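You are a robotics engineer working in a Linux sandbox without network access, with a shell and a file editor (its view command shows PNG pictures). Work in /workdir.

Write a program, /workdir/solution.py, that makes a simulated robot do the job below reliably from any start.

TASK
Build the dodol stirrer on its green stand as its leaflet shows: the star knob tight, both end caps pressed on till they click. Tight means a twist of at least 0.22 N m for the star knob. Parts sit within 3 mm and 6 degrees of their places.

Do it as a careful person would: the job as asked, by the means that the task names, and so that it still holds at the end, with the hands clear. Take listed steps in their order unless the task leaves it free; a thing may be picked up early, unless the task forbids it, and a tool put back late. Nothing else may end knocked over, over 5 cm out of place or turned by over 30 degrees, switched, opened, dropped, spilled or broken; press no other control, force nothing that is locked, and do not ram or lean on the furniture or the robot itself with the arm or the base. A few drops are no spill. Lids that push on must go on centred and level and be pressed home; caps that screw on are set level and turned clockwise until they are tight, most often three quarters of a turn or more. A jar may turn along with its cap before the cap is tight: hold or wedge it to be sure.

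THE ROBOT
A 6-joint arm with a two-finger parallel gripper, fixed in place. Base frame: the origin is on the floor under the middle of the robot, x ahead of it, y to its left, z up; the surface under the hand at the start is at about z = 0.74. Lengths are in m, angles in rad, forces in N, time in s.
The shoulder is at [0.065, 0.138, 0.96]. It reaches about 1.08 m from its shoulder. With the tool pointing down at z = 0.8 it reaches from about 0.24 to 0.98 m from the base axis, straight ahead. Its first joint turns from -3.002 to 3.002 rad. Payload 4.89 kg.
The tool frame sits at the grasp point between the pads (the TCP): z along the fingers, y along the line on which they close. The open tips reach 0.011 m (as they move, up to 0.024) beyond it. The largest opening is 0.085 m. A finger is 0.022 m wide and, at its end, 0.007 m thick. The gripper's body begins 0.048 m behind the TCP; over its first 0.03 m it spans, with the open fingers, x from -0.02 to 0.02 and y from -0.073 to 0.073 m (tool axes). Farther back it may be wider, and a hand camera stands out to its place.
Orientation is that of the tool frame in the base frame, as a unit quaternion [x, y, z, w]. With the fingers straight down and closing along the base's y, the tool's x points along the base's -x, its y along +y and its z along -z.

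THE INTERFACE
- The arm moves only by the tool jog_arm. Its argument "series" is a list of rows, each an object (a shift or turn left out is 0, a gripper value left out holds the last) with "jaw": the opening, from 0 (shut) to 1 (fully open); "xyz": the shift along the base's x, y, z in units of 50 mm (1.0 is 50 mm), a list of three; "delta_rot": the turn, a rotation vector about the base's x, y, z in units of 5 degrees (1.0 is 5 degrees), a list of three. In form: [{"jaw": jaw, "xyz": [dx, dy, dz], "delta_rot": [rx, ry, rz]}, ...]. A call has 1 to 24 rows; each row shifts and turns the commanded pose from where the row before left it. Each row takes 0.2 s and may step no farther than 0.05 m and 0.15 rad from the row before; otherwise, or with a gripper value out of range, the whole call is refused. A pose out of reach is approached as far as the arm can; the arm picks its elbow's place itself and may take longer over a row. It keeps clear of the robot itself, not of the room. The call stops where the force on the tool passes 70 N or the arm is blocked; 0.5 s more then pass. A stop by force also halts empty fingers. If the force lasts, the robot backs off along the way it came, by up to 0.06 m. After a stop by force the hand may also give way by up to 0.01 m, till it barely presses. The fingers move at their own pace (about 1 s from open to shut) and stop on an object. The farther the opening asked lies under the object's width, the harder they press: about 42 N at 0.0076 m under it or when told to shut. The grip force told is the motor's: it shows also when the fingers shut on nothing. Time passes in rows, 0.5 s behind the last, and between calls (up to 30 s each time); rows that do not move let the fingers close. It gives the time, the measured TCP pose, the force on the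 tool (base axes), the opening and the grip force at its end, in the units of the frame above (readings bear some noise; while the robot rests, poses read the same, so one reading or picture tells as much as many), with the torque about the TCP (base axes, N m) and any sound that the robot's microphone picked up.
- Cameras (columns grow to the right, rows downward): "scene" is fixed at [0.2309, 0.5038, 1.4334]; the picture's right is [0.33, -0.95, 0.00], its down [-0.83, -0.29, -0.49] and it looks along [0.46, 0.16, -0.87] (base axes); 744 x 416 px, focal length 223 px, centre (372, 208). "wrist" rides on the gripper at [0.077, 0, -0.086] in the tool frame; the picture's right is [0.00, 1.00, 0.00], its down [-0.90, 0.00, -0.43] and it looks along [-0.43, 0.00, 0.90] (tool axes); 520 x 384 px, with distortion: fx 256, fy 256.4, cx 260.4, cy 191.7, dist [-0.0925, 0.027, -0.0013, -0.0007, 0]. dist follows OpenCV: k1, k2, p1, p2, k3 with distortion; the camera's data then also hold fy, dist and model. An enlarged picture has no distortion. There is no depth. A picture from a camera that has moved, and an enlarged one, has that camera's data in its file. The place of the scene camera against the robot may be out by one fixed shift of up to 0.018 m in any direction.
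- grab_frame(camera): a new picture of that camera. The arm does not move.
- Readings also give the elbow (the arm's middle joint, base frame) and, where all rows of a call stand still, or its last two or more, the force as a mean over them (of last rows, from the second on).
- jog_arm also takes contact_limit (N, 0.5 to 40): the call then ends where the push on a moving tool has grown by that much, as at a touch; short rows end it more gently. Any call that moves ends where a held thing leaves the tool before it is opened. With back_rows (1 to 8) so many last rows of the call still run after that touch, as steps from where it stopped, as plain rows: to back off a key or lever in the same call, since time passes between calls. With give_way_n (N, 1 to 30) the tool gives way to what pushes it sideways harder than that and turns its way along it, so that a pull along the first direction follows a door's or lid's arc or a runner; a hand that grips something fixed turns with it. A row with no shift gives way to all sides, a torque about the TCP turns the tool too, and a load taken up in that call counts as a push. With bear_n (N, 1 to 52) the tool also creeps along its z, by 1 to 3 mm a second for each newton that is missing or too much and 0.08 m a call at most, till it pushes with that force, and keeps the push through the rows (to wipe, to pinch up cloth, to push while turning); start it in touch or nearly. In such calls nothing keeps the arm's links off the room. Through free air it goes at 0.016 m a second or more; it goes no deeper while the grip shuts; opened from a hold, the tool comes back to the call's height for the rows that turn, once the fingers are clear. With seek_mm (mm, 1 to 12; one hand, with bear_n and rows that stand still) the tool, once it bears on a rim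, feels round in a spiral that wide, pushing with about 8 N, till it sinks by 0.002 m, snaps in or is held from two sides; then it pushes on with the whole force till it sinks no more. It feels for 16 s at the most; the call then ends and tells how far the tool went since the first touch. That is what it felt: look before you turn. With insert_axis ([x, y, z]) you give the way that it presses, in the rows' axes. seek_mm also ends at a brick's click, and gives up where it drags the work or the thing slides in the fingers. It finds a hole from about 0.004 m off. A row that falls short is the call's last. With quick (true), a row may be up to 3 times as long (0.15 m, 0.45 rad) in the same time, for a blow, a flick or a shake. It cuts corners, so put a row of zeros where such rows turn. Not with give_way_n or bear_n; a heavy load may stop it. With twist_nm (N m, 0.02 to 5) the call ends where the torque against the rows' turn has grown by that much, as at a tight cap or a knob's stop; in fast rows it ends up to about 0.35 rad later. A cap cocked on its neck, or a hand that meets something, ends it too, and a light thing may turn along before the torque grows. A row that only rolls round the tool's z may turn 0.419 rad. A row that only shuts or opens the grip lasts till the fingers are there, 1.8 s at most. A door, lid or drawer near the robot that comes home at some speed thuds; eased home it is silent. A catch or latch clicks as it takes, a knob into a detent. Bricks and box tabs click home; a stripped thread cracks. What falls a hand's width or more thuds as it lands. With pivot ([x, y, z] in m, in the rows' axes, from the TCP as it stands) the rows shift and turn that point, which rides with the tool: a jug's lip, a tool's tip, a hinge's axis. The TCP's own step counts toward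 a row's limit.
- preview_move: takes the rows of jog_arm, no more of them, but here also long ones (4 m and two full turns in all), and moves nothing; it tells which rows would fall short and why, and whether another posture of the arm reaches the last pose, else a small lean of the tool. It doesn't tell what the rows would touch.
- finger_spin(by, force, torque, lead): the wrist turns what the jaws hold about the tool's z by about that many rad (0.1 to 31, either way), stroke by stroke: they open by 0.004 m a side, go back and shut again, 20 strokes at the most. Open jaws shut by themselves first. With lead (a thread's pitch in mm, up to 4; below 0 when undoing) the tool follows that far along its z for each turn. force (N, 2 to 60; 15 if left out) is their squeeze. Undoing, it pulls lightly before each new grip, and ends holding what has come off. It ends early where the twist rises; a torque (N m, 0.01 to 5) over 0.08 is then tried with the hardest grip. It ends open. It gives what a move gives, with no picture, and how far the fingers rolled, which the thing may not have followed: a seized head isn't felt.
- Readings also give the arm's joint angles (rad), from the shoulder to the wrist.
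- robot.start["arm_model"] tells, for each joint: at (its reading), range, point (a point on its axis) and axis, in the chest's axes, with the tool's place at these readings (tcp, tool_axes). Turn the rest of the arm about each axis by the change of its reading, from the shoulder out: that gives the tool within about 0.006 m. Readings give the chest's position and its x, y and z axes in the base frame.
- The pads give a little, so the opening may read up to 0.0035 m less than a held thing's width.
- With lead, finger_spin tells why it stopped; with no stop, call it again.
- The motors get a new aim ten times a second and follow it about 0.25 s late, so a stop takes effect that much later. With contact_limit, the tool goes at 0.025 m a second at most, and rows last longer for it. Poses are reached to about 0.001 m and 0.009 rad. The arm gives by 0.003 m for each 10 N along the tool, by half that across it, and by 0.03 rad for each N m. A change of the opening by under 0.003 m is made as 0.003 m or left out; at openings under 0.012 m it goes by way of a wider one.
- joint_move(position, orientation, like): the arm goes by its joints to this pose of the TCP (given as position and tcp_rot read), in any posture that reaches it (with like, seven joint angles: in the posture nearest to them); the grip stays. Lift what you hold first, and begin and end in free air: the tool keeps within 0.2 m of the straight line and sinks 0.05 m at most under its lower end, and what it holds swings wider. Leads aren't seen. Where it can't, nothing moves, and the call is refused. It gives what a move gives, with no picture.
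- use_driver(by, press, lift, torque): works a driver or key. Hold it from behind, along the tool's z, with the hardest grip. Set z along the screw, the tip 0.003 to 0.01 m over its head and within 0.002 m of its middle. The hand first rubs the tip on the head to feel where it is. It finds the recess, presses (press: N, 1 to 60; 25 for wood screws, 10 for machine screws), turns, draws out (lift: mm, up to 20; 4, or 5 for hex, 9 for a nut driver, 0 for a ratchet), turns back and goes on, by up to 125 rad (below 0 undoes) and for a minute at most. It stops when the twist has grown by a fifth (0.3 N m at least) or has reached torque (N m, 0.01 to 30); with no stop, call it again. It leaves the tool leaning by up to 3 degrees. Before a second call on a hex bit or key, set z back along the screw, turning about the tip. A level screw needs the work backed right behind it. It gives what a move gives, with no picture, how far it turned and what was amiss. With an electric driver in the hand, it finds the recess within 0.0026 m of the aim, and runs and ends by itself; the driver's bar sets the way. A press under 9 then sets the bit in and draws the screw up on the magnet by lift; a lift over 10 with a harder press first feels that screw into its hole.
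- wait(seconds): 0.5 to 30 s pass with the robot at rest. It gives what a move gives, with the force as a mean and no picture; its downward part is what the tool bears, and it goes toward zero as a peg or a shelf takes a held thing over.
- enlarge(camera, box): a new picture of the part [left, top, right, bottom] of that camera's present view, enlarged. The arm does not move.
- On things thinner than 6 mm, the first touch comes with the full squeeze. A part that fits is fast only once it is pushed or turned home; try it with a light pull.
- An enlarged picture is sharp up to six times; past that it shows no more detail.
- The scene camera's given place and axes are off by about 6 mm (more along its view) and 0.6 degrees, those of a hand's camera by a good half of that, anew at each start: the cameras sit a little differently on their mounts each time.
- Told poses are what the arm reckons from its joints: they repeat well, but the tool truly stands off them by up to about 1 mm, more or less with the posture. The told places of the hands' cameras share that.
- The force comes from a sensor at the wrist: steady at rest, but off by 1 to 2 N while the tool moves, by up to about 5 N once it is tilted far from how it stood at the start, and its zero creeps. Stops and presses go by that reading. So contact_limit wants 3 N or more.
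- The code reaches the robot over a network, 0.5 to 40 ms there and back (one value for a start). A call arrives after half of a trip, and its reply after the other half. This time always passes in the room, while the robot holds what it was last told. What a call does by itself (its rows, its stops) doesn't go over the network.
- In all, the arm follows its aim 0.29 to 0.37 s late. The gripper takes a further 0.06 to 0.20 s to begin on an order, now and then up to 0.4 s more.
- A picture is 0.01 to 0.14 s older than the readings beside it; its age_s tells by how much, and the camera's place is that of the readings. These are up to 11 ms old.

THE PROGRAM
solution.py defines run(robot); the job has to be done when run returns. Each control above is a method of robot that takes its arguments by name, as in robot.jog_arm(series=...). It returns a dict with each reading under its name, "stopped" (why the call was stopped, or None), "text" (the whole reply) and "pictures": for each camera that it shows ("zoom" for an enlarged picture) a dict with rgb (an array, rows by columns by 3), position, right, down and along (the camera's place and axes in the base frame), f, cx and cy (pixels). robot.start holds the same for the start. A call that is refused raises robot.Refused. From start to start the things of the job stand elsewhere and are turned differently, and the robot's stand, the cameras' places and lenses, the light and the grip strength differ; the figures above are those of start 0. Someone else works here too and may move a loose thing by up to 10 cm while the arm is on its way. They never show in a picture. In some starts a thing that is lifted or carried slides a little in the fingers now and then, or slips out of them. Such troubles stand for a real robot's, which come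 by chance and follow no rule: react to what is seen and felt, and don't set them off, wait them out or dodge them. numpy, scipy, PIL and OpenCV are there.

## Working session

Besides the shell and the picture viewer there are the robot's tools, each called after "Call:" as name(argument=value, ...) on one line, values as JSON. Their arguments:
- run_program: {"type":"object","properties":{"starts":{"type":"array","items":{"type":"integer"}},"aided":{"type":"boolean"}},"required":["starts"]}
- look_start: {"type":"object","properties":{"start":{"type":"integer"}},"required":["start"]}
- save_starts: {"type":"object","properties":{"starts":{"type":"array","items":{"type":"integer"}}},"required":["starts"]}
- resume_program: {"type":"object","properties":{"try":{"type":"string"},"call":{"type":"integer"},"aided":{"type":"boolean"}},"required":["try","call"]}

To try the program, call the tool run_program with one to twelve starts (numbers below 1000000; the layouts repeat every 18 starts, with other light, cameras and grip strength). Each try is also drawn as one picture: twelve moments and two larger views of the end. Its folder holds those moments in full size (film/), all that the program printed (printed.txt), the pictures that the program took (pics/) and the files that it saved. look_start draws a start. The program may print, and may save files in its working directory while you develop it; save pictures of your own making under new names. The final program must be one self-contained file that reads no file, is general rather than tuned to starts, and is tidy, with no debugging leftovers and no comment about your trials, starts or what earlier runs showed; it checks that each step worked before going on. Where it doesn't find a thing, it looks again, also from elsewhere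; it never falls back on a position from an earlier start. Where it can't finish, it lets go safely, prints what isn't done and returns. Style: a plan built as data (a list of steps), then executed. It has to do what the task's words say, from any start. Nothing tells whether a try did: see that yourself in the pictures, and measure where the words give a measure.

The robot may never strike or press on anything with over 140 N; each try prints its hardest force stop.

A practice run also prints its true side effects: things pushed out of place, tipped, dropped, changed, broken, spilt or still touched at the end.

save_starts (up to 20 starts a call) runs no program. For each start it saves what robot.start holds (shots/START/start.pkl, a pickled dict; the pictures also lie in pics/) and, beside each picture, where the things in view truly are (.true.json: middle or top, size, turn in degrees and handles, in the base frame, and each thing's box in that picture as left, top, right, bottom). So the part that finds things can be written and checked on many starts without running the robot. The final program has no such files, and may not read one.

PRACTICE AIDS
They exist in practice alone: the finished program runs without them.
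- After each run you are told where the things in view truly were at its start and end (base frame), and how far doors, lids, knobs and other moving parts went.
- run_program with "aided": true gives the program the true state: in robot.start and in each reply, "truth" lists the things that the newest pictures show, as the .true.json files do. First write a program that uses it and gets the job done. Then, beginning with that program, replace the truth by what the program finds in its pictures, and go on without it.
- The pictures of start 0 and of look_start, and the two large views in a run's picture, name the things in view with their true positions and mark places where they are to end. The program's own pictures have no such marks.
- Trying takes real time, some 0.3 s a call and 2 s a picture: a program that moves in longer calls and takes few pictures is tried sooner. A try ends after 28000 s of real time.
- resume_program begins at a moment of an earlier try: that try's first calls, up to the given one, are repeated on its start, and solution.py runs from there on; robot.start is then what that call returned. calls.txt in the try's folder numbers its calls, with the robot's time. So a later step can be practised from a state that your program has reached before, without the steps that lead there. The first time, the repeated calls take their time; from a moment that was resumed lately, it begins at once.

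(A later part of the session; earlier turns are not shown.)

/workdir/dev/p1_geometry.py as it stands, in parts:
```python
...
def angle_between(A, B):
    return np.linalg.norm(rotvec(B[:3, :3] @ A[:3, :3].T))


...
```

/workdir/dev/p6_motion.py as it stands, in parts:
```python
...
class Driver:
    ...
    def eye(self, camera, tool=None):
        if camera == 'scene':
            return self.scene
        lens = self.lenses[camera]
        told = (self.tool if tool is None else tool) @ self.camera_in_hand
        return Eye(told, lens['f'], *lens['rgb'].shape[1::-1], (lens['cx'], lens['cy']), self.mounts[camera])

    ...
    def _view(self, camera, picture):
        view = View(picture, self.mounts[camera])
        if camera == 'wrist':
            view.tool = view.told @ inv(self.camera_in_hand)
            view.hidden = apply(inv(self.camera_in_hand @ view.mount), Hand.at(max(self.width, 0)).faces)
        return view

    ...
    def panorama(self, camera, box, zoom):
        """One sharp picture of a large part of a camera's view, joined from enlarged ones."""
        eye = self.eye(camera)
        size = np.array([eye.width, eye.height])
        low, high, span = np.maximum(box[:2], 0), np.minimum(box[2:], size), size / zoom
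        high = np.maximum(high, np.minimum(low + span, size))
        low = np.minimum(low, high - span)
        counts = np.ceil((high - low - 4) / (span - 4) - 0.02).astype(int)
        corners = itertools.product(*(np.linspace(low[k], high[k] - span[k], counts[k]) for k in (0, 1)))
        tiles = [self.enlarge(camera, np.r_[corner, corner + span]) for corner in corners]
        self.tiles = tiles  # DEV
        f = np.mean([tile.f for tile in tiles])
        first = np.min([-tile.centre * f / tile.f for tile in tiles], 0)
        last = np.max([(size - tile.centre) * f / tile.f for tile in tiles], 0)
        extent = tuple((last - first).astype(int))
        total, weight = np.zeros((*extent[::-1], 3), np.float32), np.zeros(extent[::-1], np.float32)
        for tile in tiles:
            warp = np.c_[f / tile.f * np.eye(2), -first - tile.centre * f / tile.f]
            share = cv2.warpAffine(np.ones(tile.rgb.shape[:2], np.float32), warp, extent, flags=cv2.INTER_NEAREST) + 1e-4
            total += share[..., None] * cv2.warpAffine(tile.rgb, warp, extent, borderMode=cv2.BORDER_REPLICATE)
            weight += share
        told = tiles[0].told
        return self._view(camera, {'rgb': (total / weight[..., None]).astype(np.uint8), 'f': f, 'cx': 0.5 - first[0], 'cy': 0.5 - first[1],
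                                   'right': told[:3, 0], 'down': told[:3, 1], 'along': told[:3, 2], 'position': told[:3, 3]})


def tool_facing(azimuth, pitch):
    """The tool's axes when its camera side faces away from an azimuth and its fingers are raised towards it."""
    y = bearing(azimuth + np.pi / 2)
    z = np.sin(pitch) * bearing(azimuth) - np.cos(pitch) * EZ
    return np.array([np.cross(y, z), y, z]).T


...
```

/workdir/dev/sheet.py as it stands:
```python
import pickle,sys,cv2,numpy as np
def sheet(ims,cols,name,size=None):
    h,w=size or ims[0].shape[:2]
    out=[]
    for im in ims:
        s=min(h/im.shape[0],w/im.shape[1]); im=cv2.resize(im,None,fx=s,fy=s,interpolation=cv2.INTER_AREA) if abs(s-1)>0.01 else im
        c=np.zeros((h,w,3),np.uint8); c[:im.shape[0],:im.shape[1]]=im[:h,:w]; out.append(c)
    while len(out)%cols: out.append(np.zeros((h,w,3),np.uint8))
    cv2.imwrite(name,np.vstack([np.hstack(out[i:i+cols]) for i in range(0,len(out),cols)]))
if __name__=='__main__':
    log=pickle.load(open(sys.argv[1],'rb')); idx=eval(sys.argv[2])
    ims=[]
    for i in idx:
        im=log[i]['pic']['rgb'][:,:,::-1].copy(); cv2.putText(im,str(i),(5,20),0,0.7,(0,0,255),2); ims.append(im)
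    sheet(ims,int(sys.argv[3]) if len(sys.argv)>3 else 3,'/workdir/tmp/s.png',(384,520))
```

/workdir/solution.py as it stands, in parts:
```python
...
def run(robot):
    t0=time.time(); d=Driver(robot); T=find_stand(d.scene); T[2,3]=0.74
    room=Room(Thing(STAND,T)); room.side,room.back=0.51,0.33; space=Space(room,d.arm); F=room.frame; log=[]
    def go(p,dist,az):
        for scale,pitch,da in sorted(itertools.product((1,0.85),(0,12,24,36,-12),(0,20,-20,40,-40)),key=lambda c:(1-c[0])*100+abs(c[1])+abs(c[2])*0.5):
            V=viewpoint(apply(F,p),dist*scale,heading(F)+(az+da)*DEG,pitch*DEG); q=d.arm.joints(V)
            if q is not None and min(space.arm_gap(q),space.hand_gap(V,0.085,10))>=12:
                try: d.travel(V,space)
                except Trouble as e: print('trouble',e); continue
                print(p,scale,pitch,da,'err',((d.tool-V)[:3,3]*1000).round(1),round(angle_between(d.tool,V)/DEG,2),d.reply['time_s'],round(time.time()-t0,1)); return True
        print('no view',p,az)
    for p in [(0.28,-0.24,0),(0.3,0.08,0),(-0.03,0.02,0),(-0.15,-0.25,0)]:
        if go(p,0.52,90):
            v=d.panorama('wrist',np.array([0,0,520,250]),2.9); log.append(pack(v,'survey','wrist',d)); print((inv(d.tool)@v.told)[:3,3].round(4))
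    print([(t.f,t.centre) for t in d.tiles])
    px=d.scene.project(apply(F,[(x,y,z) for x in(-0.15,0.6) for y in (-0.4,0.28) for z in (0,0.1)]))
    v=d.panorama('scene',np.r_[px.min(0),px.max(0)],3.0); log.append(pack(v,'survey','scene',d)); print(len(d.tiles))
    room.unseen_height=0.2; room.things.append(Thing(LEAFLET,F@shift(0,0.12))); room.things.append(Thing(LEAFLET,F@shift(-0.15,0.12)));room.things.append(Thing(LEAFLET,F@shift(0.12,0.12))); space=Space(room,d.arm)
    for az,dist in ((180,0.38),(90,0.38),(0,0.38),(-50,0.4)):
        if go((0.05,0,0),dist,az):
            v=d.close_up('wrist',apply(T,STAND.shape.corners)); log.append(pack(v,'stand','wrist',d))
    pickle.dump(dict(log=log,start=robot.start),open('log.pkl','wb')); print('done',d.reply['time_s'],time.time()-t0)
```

Call:
run_program(starts=[18,19,20], aided=true)

```text
start 18: the program ran to its end; ended at 23 s after 42 calls; force stops 0; side effects: none; picture: runs/008_start18/film.png
truly, at the start (base frame, m): stirrer pan middle [0.135, 0.727, 0.776], turned 58.0 degrees; paddle shaft middle [0.76, 0.54, 0.813], turned -129.0 degrees; stirrer paddle middle [0.446, 0.652, 0.756], turned 52.0 degrees; stirrer paddle middle [0.391, 0.59, 0.756], turned 56.0 degrees; stirrer paddle middle [0.667, 0.166, 0.751], turned -84.0 degrees; gear arm middle [0.269, 0.336, 0.786], turned -128.0 degrees; brass bush middle [0.539, 0.434, 0.753], turned -137.0 degrees; large gear middle [0.434, 0.274, 0.756], turned 146.0 degrees; small gear middle [0.566, 0.56, 0.779], turned 169.0 degrees; crank middle [0.64, 0.358, 0.772], turned -110.0 degrees; star knob middle [0.471, 0.515, 0.763], turned -138.0 degrees; yellow end cap middle [0.817, 0.269, 0.748], turned 113.0 degrees; blue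 end cap middle [0.498, 0.395, 0.748], turned 77.0 degrees; stirrer parts board middle [0.651, 0.354, 0.769], turned -45.0 degrees
truly, at the end (base frame, m): stirrer pan middle [0.135, 0.727, 0.776], turned 58.0 degrees; paddle shaft middle [0.76, 0.54, 0.813], turned -129.0 degrees; stirrer paddle middle [0.446, 0.652, 0.756], turned 52.0 degrees; stirrer paddle middle [0.391, 0.59, 0.756], turned 56.0 degrees; stirrer paddle middle [0.667, 0.166, 0.751], turned -84.0 degrees; gear arm middle [0.269, 0.336, 0.786], turned -128.0 degrees; brass bush middle [0.539, 0.434, 0.753], turned -137.0 degrees; large gear middle [0.434, 0.274, 0.756], turned 146.0 degrees; small gear middle [0.566, 0.56, 0.779], turned 169.0 degrees; crank middle [0.64, 0.358, 0.772], turned -110.0 degrees; star knob middle [0.471, 0.515, 0.763], turned -138.0 degrees; yellow end cap middle [0.817, 0.269, 0.748], turned 113.0 degrees; blue end cap middle [0.498, 0.395, 0.748], turned 77.0 degrees; stirrer leaflet middle [0.554, 0.788, 0.873], turned -46.0 degrees; stirrer parts board middle [0.651, 0.354, 0.769], turned -45.0 degrees
(0.28, -0.24, 0) 1 0 0 err [-0.6 -0.4  0.3] 0.22 2.3 1.9
[ 0.0762  0.0001 -0.0858]
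(0.3, 0.08, 0) 1 0 0 err [ 0.8  0.6 -0.7] 0.19 5.2 6.3
[ 0.0764  0.0001 -0.0857]
(-0.03, 0.02, 0) 1 0 0 err [-0.4 -0.4  0.8] 0.48 7.8 10.7
[ 0.0766  0.     -0.086 ]
(-0.15, -0.25, 0) 1 0 0 err [-0.2 -0.1 -0.4] 0.26 10.2 14.6
[ 0.0765  0.0002 -0.086 ]
[(669.7, array([735.1, 540.7])), (670.6, array([734.5, 212.5])), (694.5, array([260., 547.])), (726.2, array([260.3, 214.2])), (665.0, array([-213. ,  539.2])), (666.2, array([-212.5,  212.4]))]
6
(0.05, 0, 0) 1 0 0 err [0.5 0.2 0.1] 0.4 14.2 21.9
(0.05, 0, 0) 1 0 0 err [ 0.5 -0.3 -0.7] 0.24 17.6 24.5
(0.05, 0, 0) 1 0 0 err [-0.9  1.1  0.5] 0.33 20.9 27.2
(0.05, 0, 0) 1 0 0 err [ 0.3 -0.2 -0.2] 0.37 23.0 29.1
done 23.0 29.681727170944214

start 19: the program ran to its end; ended at 26 s after 45 calls; force stops 0; side effects: none; picture: runs/008_start19/film.png
truly, at the start (base frame, m): stirrer pan middle [0.01, 0.856, 0.776], turned -121.0 degrees; paddle shaft middle [0.711, 0.447, 0.821], turned -137.0 degrees; stirrer paddle middle [0.573, 0.459, 0.754], turned 36.0 degrees; stirrer paddle middle [0.326, 0.538, 0.753], turned 78.0 degrees; stirrer paddle middle [0.668, 0.605, 0.752], turned 41.0 degrees; gear arm middle [0.165, 0.489, 0.786], turned 139.0 degrees; brass bush middle [0.535, 0.398, 0.759], turned 80.0 degrees; large gear middle [0.315, 0.327, 0.751], turned 64.0 degrees; small gear middle [0.456, 0.319, 0.777], turned -28.0 degrees; crank middle [0.475, 0.519, 0.764], turned -138.0 degrees; star knob middle [0.444, 0.198, 0.753], turned -8.0 degrees; yellow end cap middle [0.567, 0.188, 0.748], turned -145.0 degrees; blue end cap middle [0.673, 0.279, 0.748], turned -9.0 degrees
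truly, at the end (base frame, m): stirrer pan middle [0.01, 0.856, 0.776], turned -121.0 degrees; paddle shaft middle [0.711, 0.447, 0.821], turned -137.0 degrees; stirrer paddle middle [0.573, 0.459, 0.754], turned 36.0 degrees; stirrer paddle middle [0.326, 0.538, 0.753], turned 78.0 degrees; stirrer paddle middle [0.668, 0.605, 0.752], turned 41.0 degrees; gear arm middle [0.165, 0.489, 0.786], turned 139.0 degrees; brass bush middle [0.535, 0.398, 0.759], turned 80.0 degrees; large gear middle [0.315, 0.327, 0.751], turned 64.0 degrees; small gear middle [0.456, 0.319, 0.777], turned -28.0 degrees; crank middle [0.475, 0.519, 0.764], turned -138.0 degrees; star knob middle [0.444, 0.198, 0.753], turned -8.0 degrees; yellow end cap middle [0.567, 0.188, 0.748], turned -145.0 degrees; blue end cap middle [0.673, 0.279, 0.748], turned -9.0 degrees; stirrer leaflet middle [0.436, 0.928, 0.873], turned -46.0 degrees; stirrer parts board middle [0.58, 0.424, 0.769], turned -45.0 degrees
(0.28, -0.24, 0) 1 0 0 err [ 0.1 -0.7 -0.2] 0.24 3.8 3.0
[ 0.077  -0.0001 -0.086 ]
(0.3, 0.08, 0) 1 0 0 err [-0.4  0.3  0.3] 0.35 6.3 6.9
[ 0.0771 -0.0001 -0.0858]
(-0.03, 0.02, 0) 1 0 0 err [ 0.5  0.2 -0.6] 0.43 9.7 11.9
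[ 0.0769 -0.0003 -0.086 ]
(-0.15, -0.25, 0) 1 0 0 err [-0.  -0.7  0.1] 0.35 11.9 16.0
[ 0.0771 -0.0001 -0.0864]
[(669.7, array([735.1, 540.7])), (670.6, array([734.5, 212.5])), (694.5, array([260., 547.])), (726.2, array([260.3, 214.2])), (665.0, array([-213. ,  539.2])), (666.2, array([-212.5,  212.4]))]
9
(0.05, 0, 0) 1 0 0 err [-0.5  0.5  0.1] 0.47 16.8 25.5
(0.05, 0, 0) 1 0 0 err [0.1 0.6 0.6] 0.27 20.2 28.0
(0.05, 0, 0) 1 0 0 err [ 0.  -0.2  0.4] 0.22 23.5 30.7
(0.05, 0, 0) 1 0 0 err [0.2 0.4 0.3] 0.17 25.5 32.6
done 25.5 33.10958981513977

start 20: the program ran to its end; ended at 24 s after 40 calls; force stops 0; side effects: none; picture: runs/008_start20/film.png
truly, at the start (base frame, m): stirrer pan middle [0.074, 0.783, 0.776], turned -173.0 degrees; paddle shaft middle [0.692, 0.309, 0.821], turned 136.0 degrees; stirrer paddle middle [0.456, 0.511, 0.756], turned -131.0 degrees; stirrer paddle middle [0.429, 0.744, 0.761], turned 177.0 degrees; stirrer paddle middle [0.349, 0.628, 0.756], turned -60.0 degrees; gear arm middle [0.222, 0.499, 0.786], turned -1.0 degrees; brass bush middle [0.371, 0.397, 0.751], turned 15.0 degrees; large gear middle [0.371, 0.117, 0.751], turned -77.0 degrees; small gear middle [0.589, 0.429, 0.777], turned -45.0 degrees; crank middle [0.537, 0.585, 0.774], turned -82.0 degrees; star knob middle [0.487, 0.655, 0.763], turned -67.0 degrees; yellow end cap middle [0.346, 0.272, 0.748], turned 123.0 degrees; blue end cap middle [0.42, 0.646, 0.758], turned -38.0 degrees
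truly, at the end (base frame, m): stirrer pan middle [0.074, 0.783, 0.776], turned -173.0 degrees; paddle shaft middle [0.692, 0.309, 0.821], turned 136.0 degrees; stirrer paddle middle [0.456, 0.511, 0.756], turned -131.0 degrees; stirrer paddle middle [0.429, 0.744, 0.761], turned 177.0 degrees; stirrer paddle middle [0.349, 0.628, 0.756], turned -60.0 degrees; gear arm middle [0.222, 0.499, 0.786], turned -1.0 degrees; brass bush middle [0.371, 0.397, 0.751], turned 15.0 degrees; large gear middle [0.371, 0.117, 0.751], turned -77.0 degrees; small gear middle [0.589, 0.429, 0.777], turned -45.0 degrees; crank middle [0.537, 0.585, 0.774], turned -82.0 degrees; star knob middle [0.487, 0.655, 0.763], turned -67.0 degrees; yellow end cap middle [0.346, 0.272, 0.748], turned 123.0 degrees; blue end cap middle [0.42, 0.646, 0.758], turned -38.0 degrees; stirrer leaflet middle [0.54, 0.823, 0.873], turned -45.0 degrees; stirrer parts board middle [0.68, 0.394, 0.769], turned -37.0 degrees
(0.28, -0.24, 0) 1 0 0 err [ 0.2 -0.4  0.2] 0.26 3.5 2.8
[ 0.077  -0.0001 -0.0857]
(0.3, 0.08, 0) 1 0 0 err [-0.8  1.1  0.5] 0.17 6.1 6.7
[ 0.0772 -0.0002 -0.0853]
(-0.03, 0.02, 0) 1 0 0 err [ 0.3 -0.5 -0.7] 0.26 8.7 11.0
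[ 0.0773 -0.0005 -0.0857]
(-0.15, -0.25, 0) 1 0 0 err [ 0.1 -0.7 -0.9] 0.13 11.1 14.9
[ 0.0774 -0.     -0.0861]
[(669.7, array([735.1, 540.7])), (670.6, array([734.5, 212.5])), (694.5, array([260., 547.])), (726.2, array([260.3, 214.2])), (665.0, array([-213. ,  539.2])), (666.2, array([-212.5,  212.4]))]
4
(0.05, 0, 0) 1 0 0 err [0.6 0.2 0.7] 0.3 15.0 21.3
(0.05, 0, 0) 1 0 0 err [-0.4  0.3 -0.2] 0.26 18.3 24.3
(0.05, 0, 0) 1 0 0 err [-0.   0.1  0.1] 0.19 21.5 27.0
(0.05, 0, 0) 1 0 0 err [ 0.3  0.1 -0.6] 0.18 23.6 28.9
done 23.6 29.43064284324646
```

```bash
cd /workdir; ls -la --time-style=full-iso runs/008_start*/log.pkl
```

```text
-rw-r--r-- 1 agent agent 19524894 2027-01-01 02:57:11.777030862 +0000 runs/008_start18/log.pkl
-rw-r--r-- 1 agent agent 21393290 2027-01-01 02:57:14.957030996 +0000 runs/008_start19/log.pkl
-rw-r--r-- 1 agent agent 19590805 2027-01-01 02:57:12.249030882 +0000 runs/008_start20/log.pkl
```

```bash
cd /workdir; python - <<'E'
s=open('solution.py').read()
s=s.replace("print(p,scale,pitch,da,'err',((d.tool-V)[:3,3]*1000).round(1),round(angle_between(d.tool,V)/DEG,2),d.reply['time_s'],round(time.time()-t0,1)); return True","return True")
s=s.replace("; print((inv(d.tool)@v.told)[:3,3].round(4))","").replace("    print([(t.f,t.centre) for t in d.tiles])\n","").replace("; print(len(d.tiles))","")
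open('solution.py','w').write(s)
import pickle,cv2
import sys; sys.path.insert(0,'dev')
from sheet import sheet
L=pickle.load(open('runs/008_start18/log.pkl','rb'))['log']
print([l['pic']['rgb'].shape for l in L])
sheet([l['pic']['rgb'][:,:,::-1].copy() for l in L[:6]],2,'tmp/s.png',(480,980))
E
```

```text
[(728, 1500, 3), (728, 1500, 3), (728, 1500, 3), (728, 1500, 3), (891, 928, 3), (385, 520, 3), (385, 520, 3), (385, 520, 3), (385, 520, 3)]
```

View /workdir/tmp/s.png

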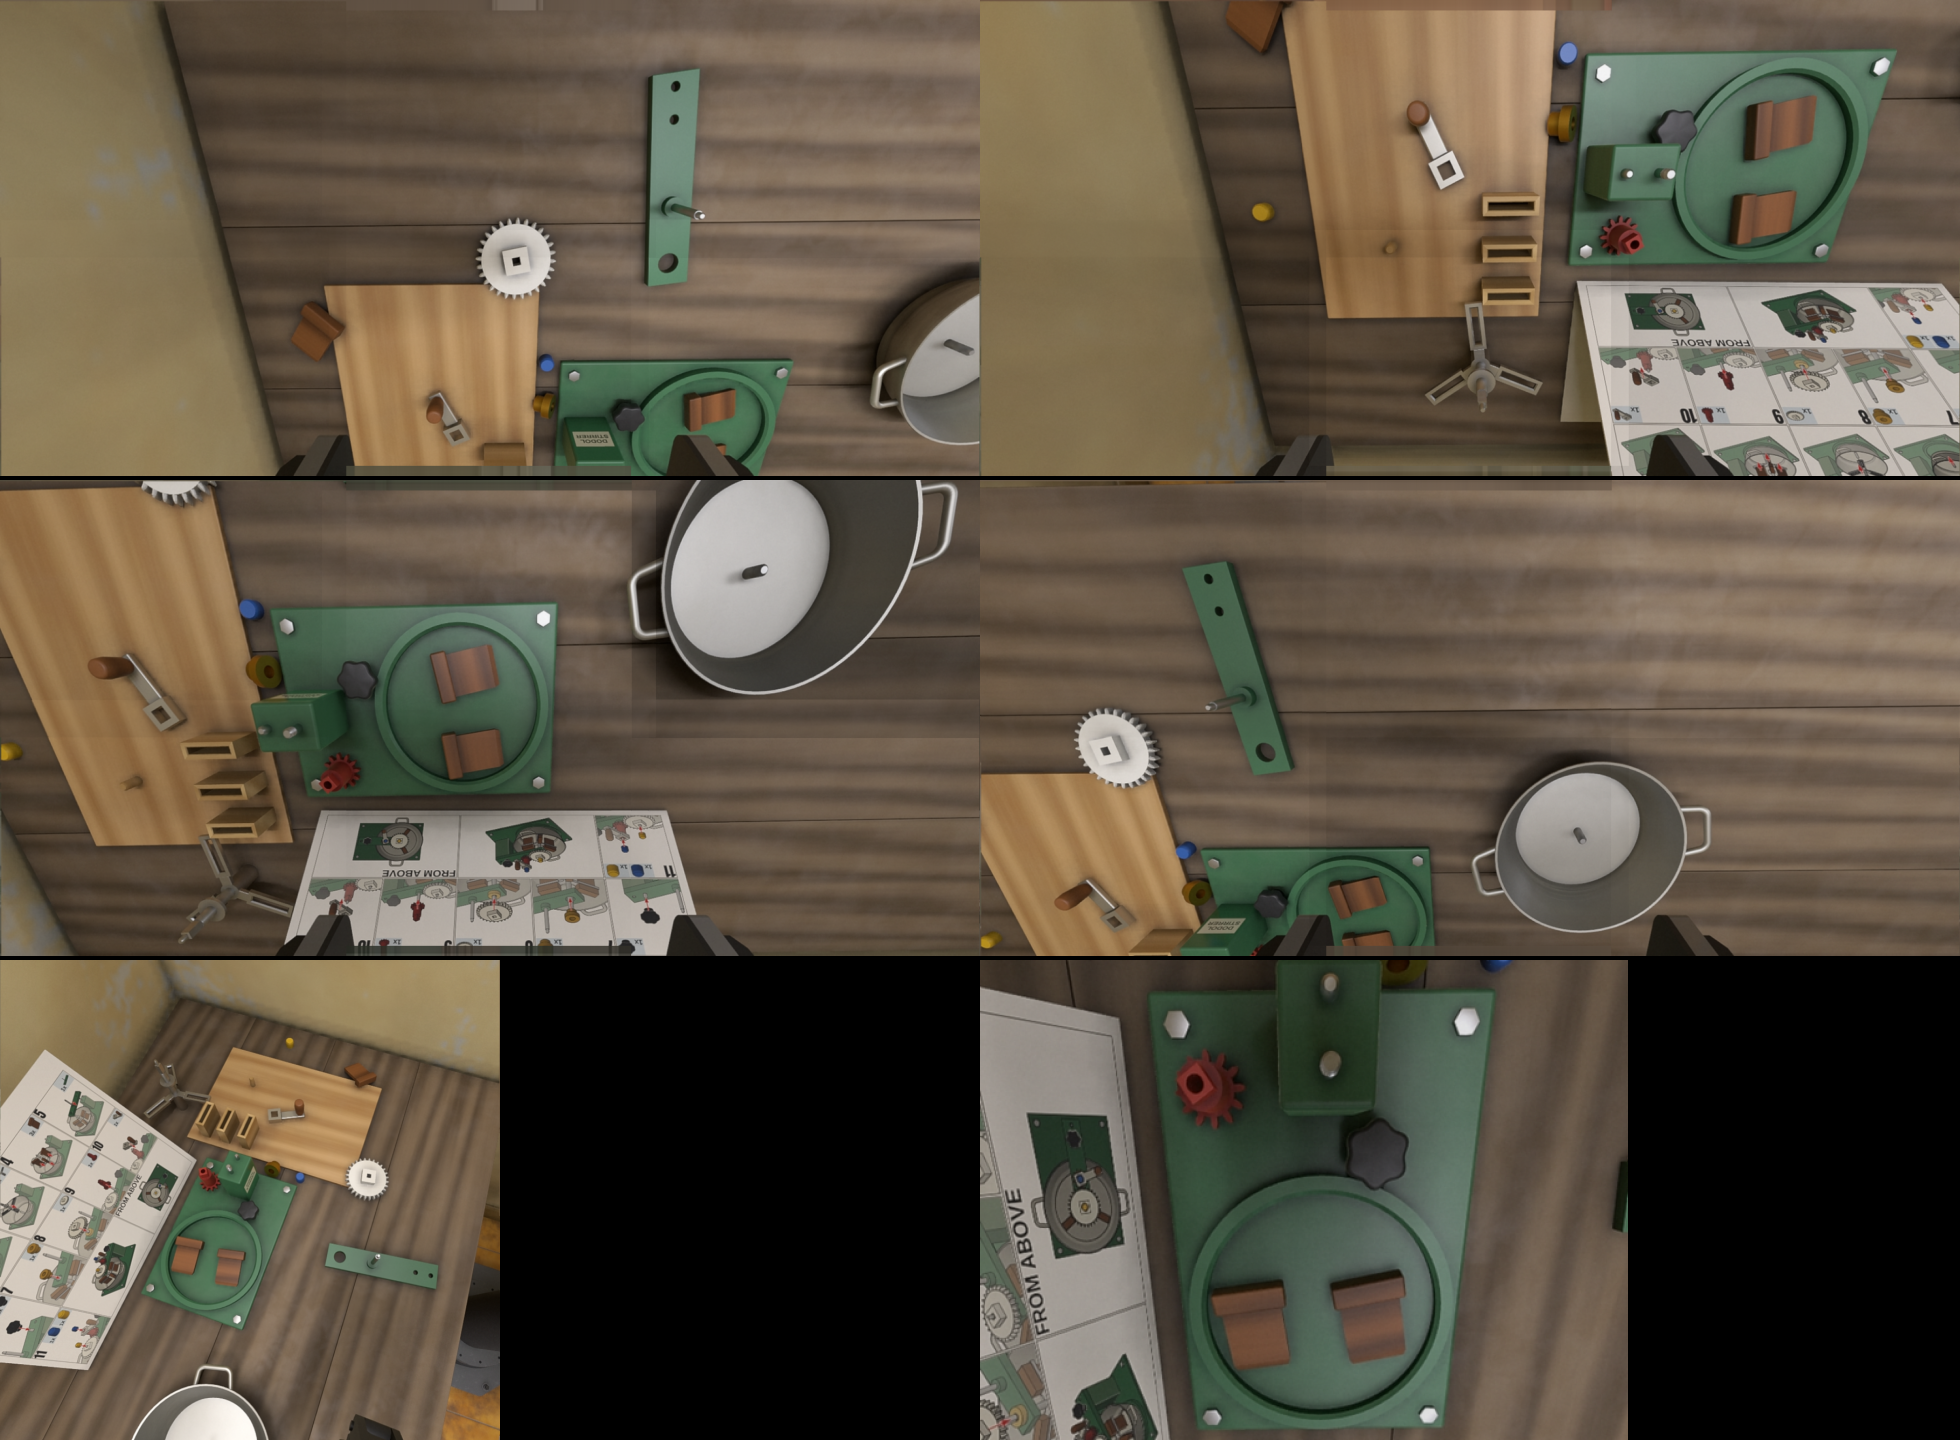

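```bash
cd /workdir/dev; python - <<'E'
s=open('p6_motion.py').read()
a=s.index("        self.tiles = tiles  # DEV"); b=s.index("def tool_facing")
s=s[:a]+'''        return self._view(camera, joined(tiles))


def joined(tiles):
    """One picture from overlapping ones of the same camera, evened out in brightness."""
    f = np.mean([tile.f for tile in tiles])
    size = np.array([tiles[0].width, tiles[0].height])
    first = np.min([-tile.centre * f / tile.f for tile in tiles], 0)
    extent = tuple((np.max([(size - tile.centre) * f / tile.f for tile in tiles], 0) - first).astype(int))
    feather = cv2.distanceTransform(np.pad(np.ones(size[::-1] - 2, np.uint8), 1), cv2.DIST_L1, 3)
    total, weight = np.zeros((*extent[::-1], 3), np.float32), np.zeros(extent[::-1], np.float32)
    for tile in tiles:
        warp = np.c_[f / tile.f * np.eye(2), -first - tile.centre * f / tile.f]
        share, rgb = cv2.warpAffine(feather, warp, extent), cv2.warpAffine(tile.rgb, warp, extent).astype(np.float32)
        both = (share > 1) & (weight > 1)
        if both.sum() > 200:
            rgb *= np.median(total[both] / weight[both, None] / (rgb[both] + 0.5), axis=0)
        total += share[..., None] * rgb
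        weight += share
    columns = np.flatnonzero((weight > 0).mean(0) > 0.85)[2:-2]
    rows = np.flatnonzero((weight[:, columns] > 0).mean(1) > 0.98)
    rgb = (total / np.maximum(weight, 1e-6)[..., None])[rows[0]:rows[-1], columns[0]:columns[-1]]
    right, down, along, position = tiles[0].told[:3].T
    return {'rgb': np.clip(rgb, 0, 255).astype(np.uint8), 'f': f, 'cx': 0.5 - first[0] - columns[0], 'cy': 0.5 - first[1] - rows[0],
            'right': right, 'down': down, 'along': along, 'position': position}


'''+s[b:]
s=s.replace("counts = np.ceil((high - low - 4) / (span - 4) - 0.02).astype(int)","counts = np.ceil((high - low - 5) / (span - 5) - 0.01).astype(int)")
open('p6_motion.py','w').write(s)
E
python fake.py 0 5 | cut -c1-200
```

```text
START 0
done 18.99999999999997 1.255753993988037
START 5
done 20.19999999999997 1.1591691970825195
```

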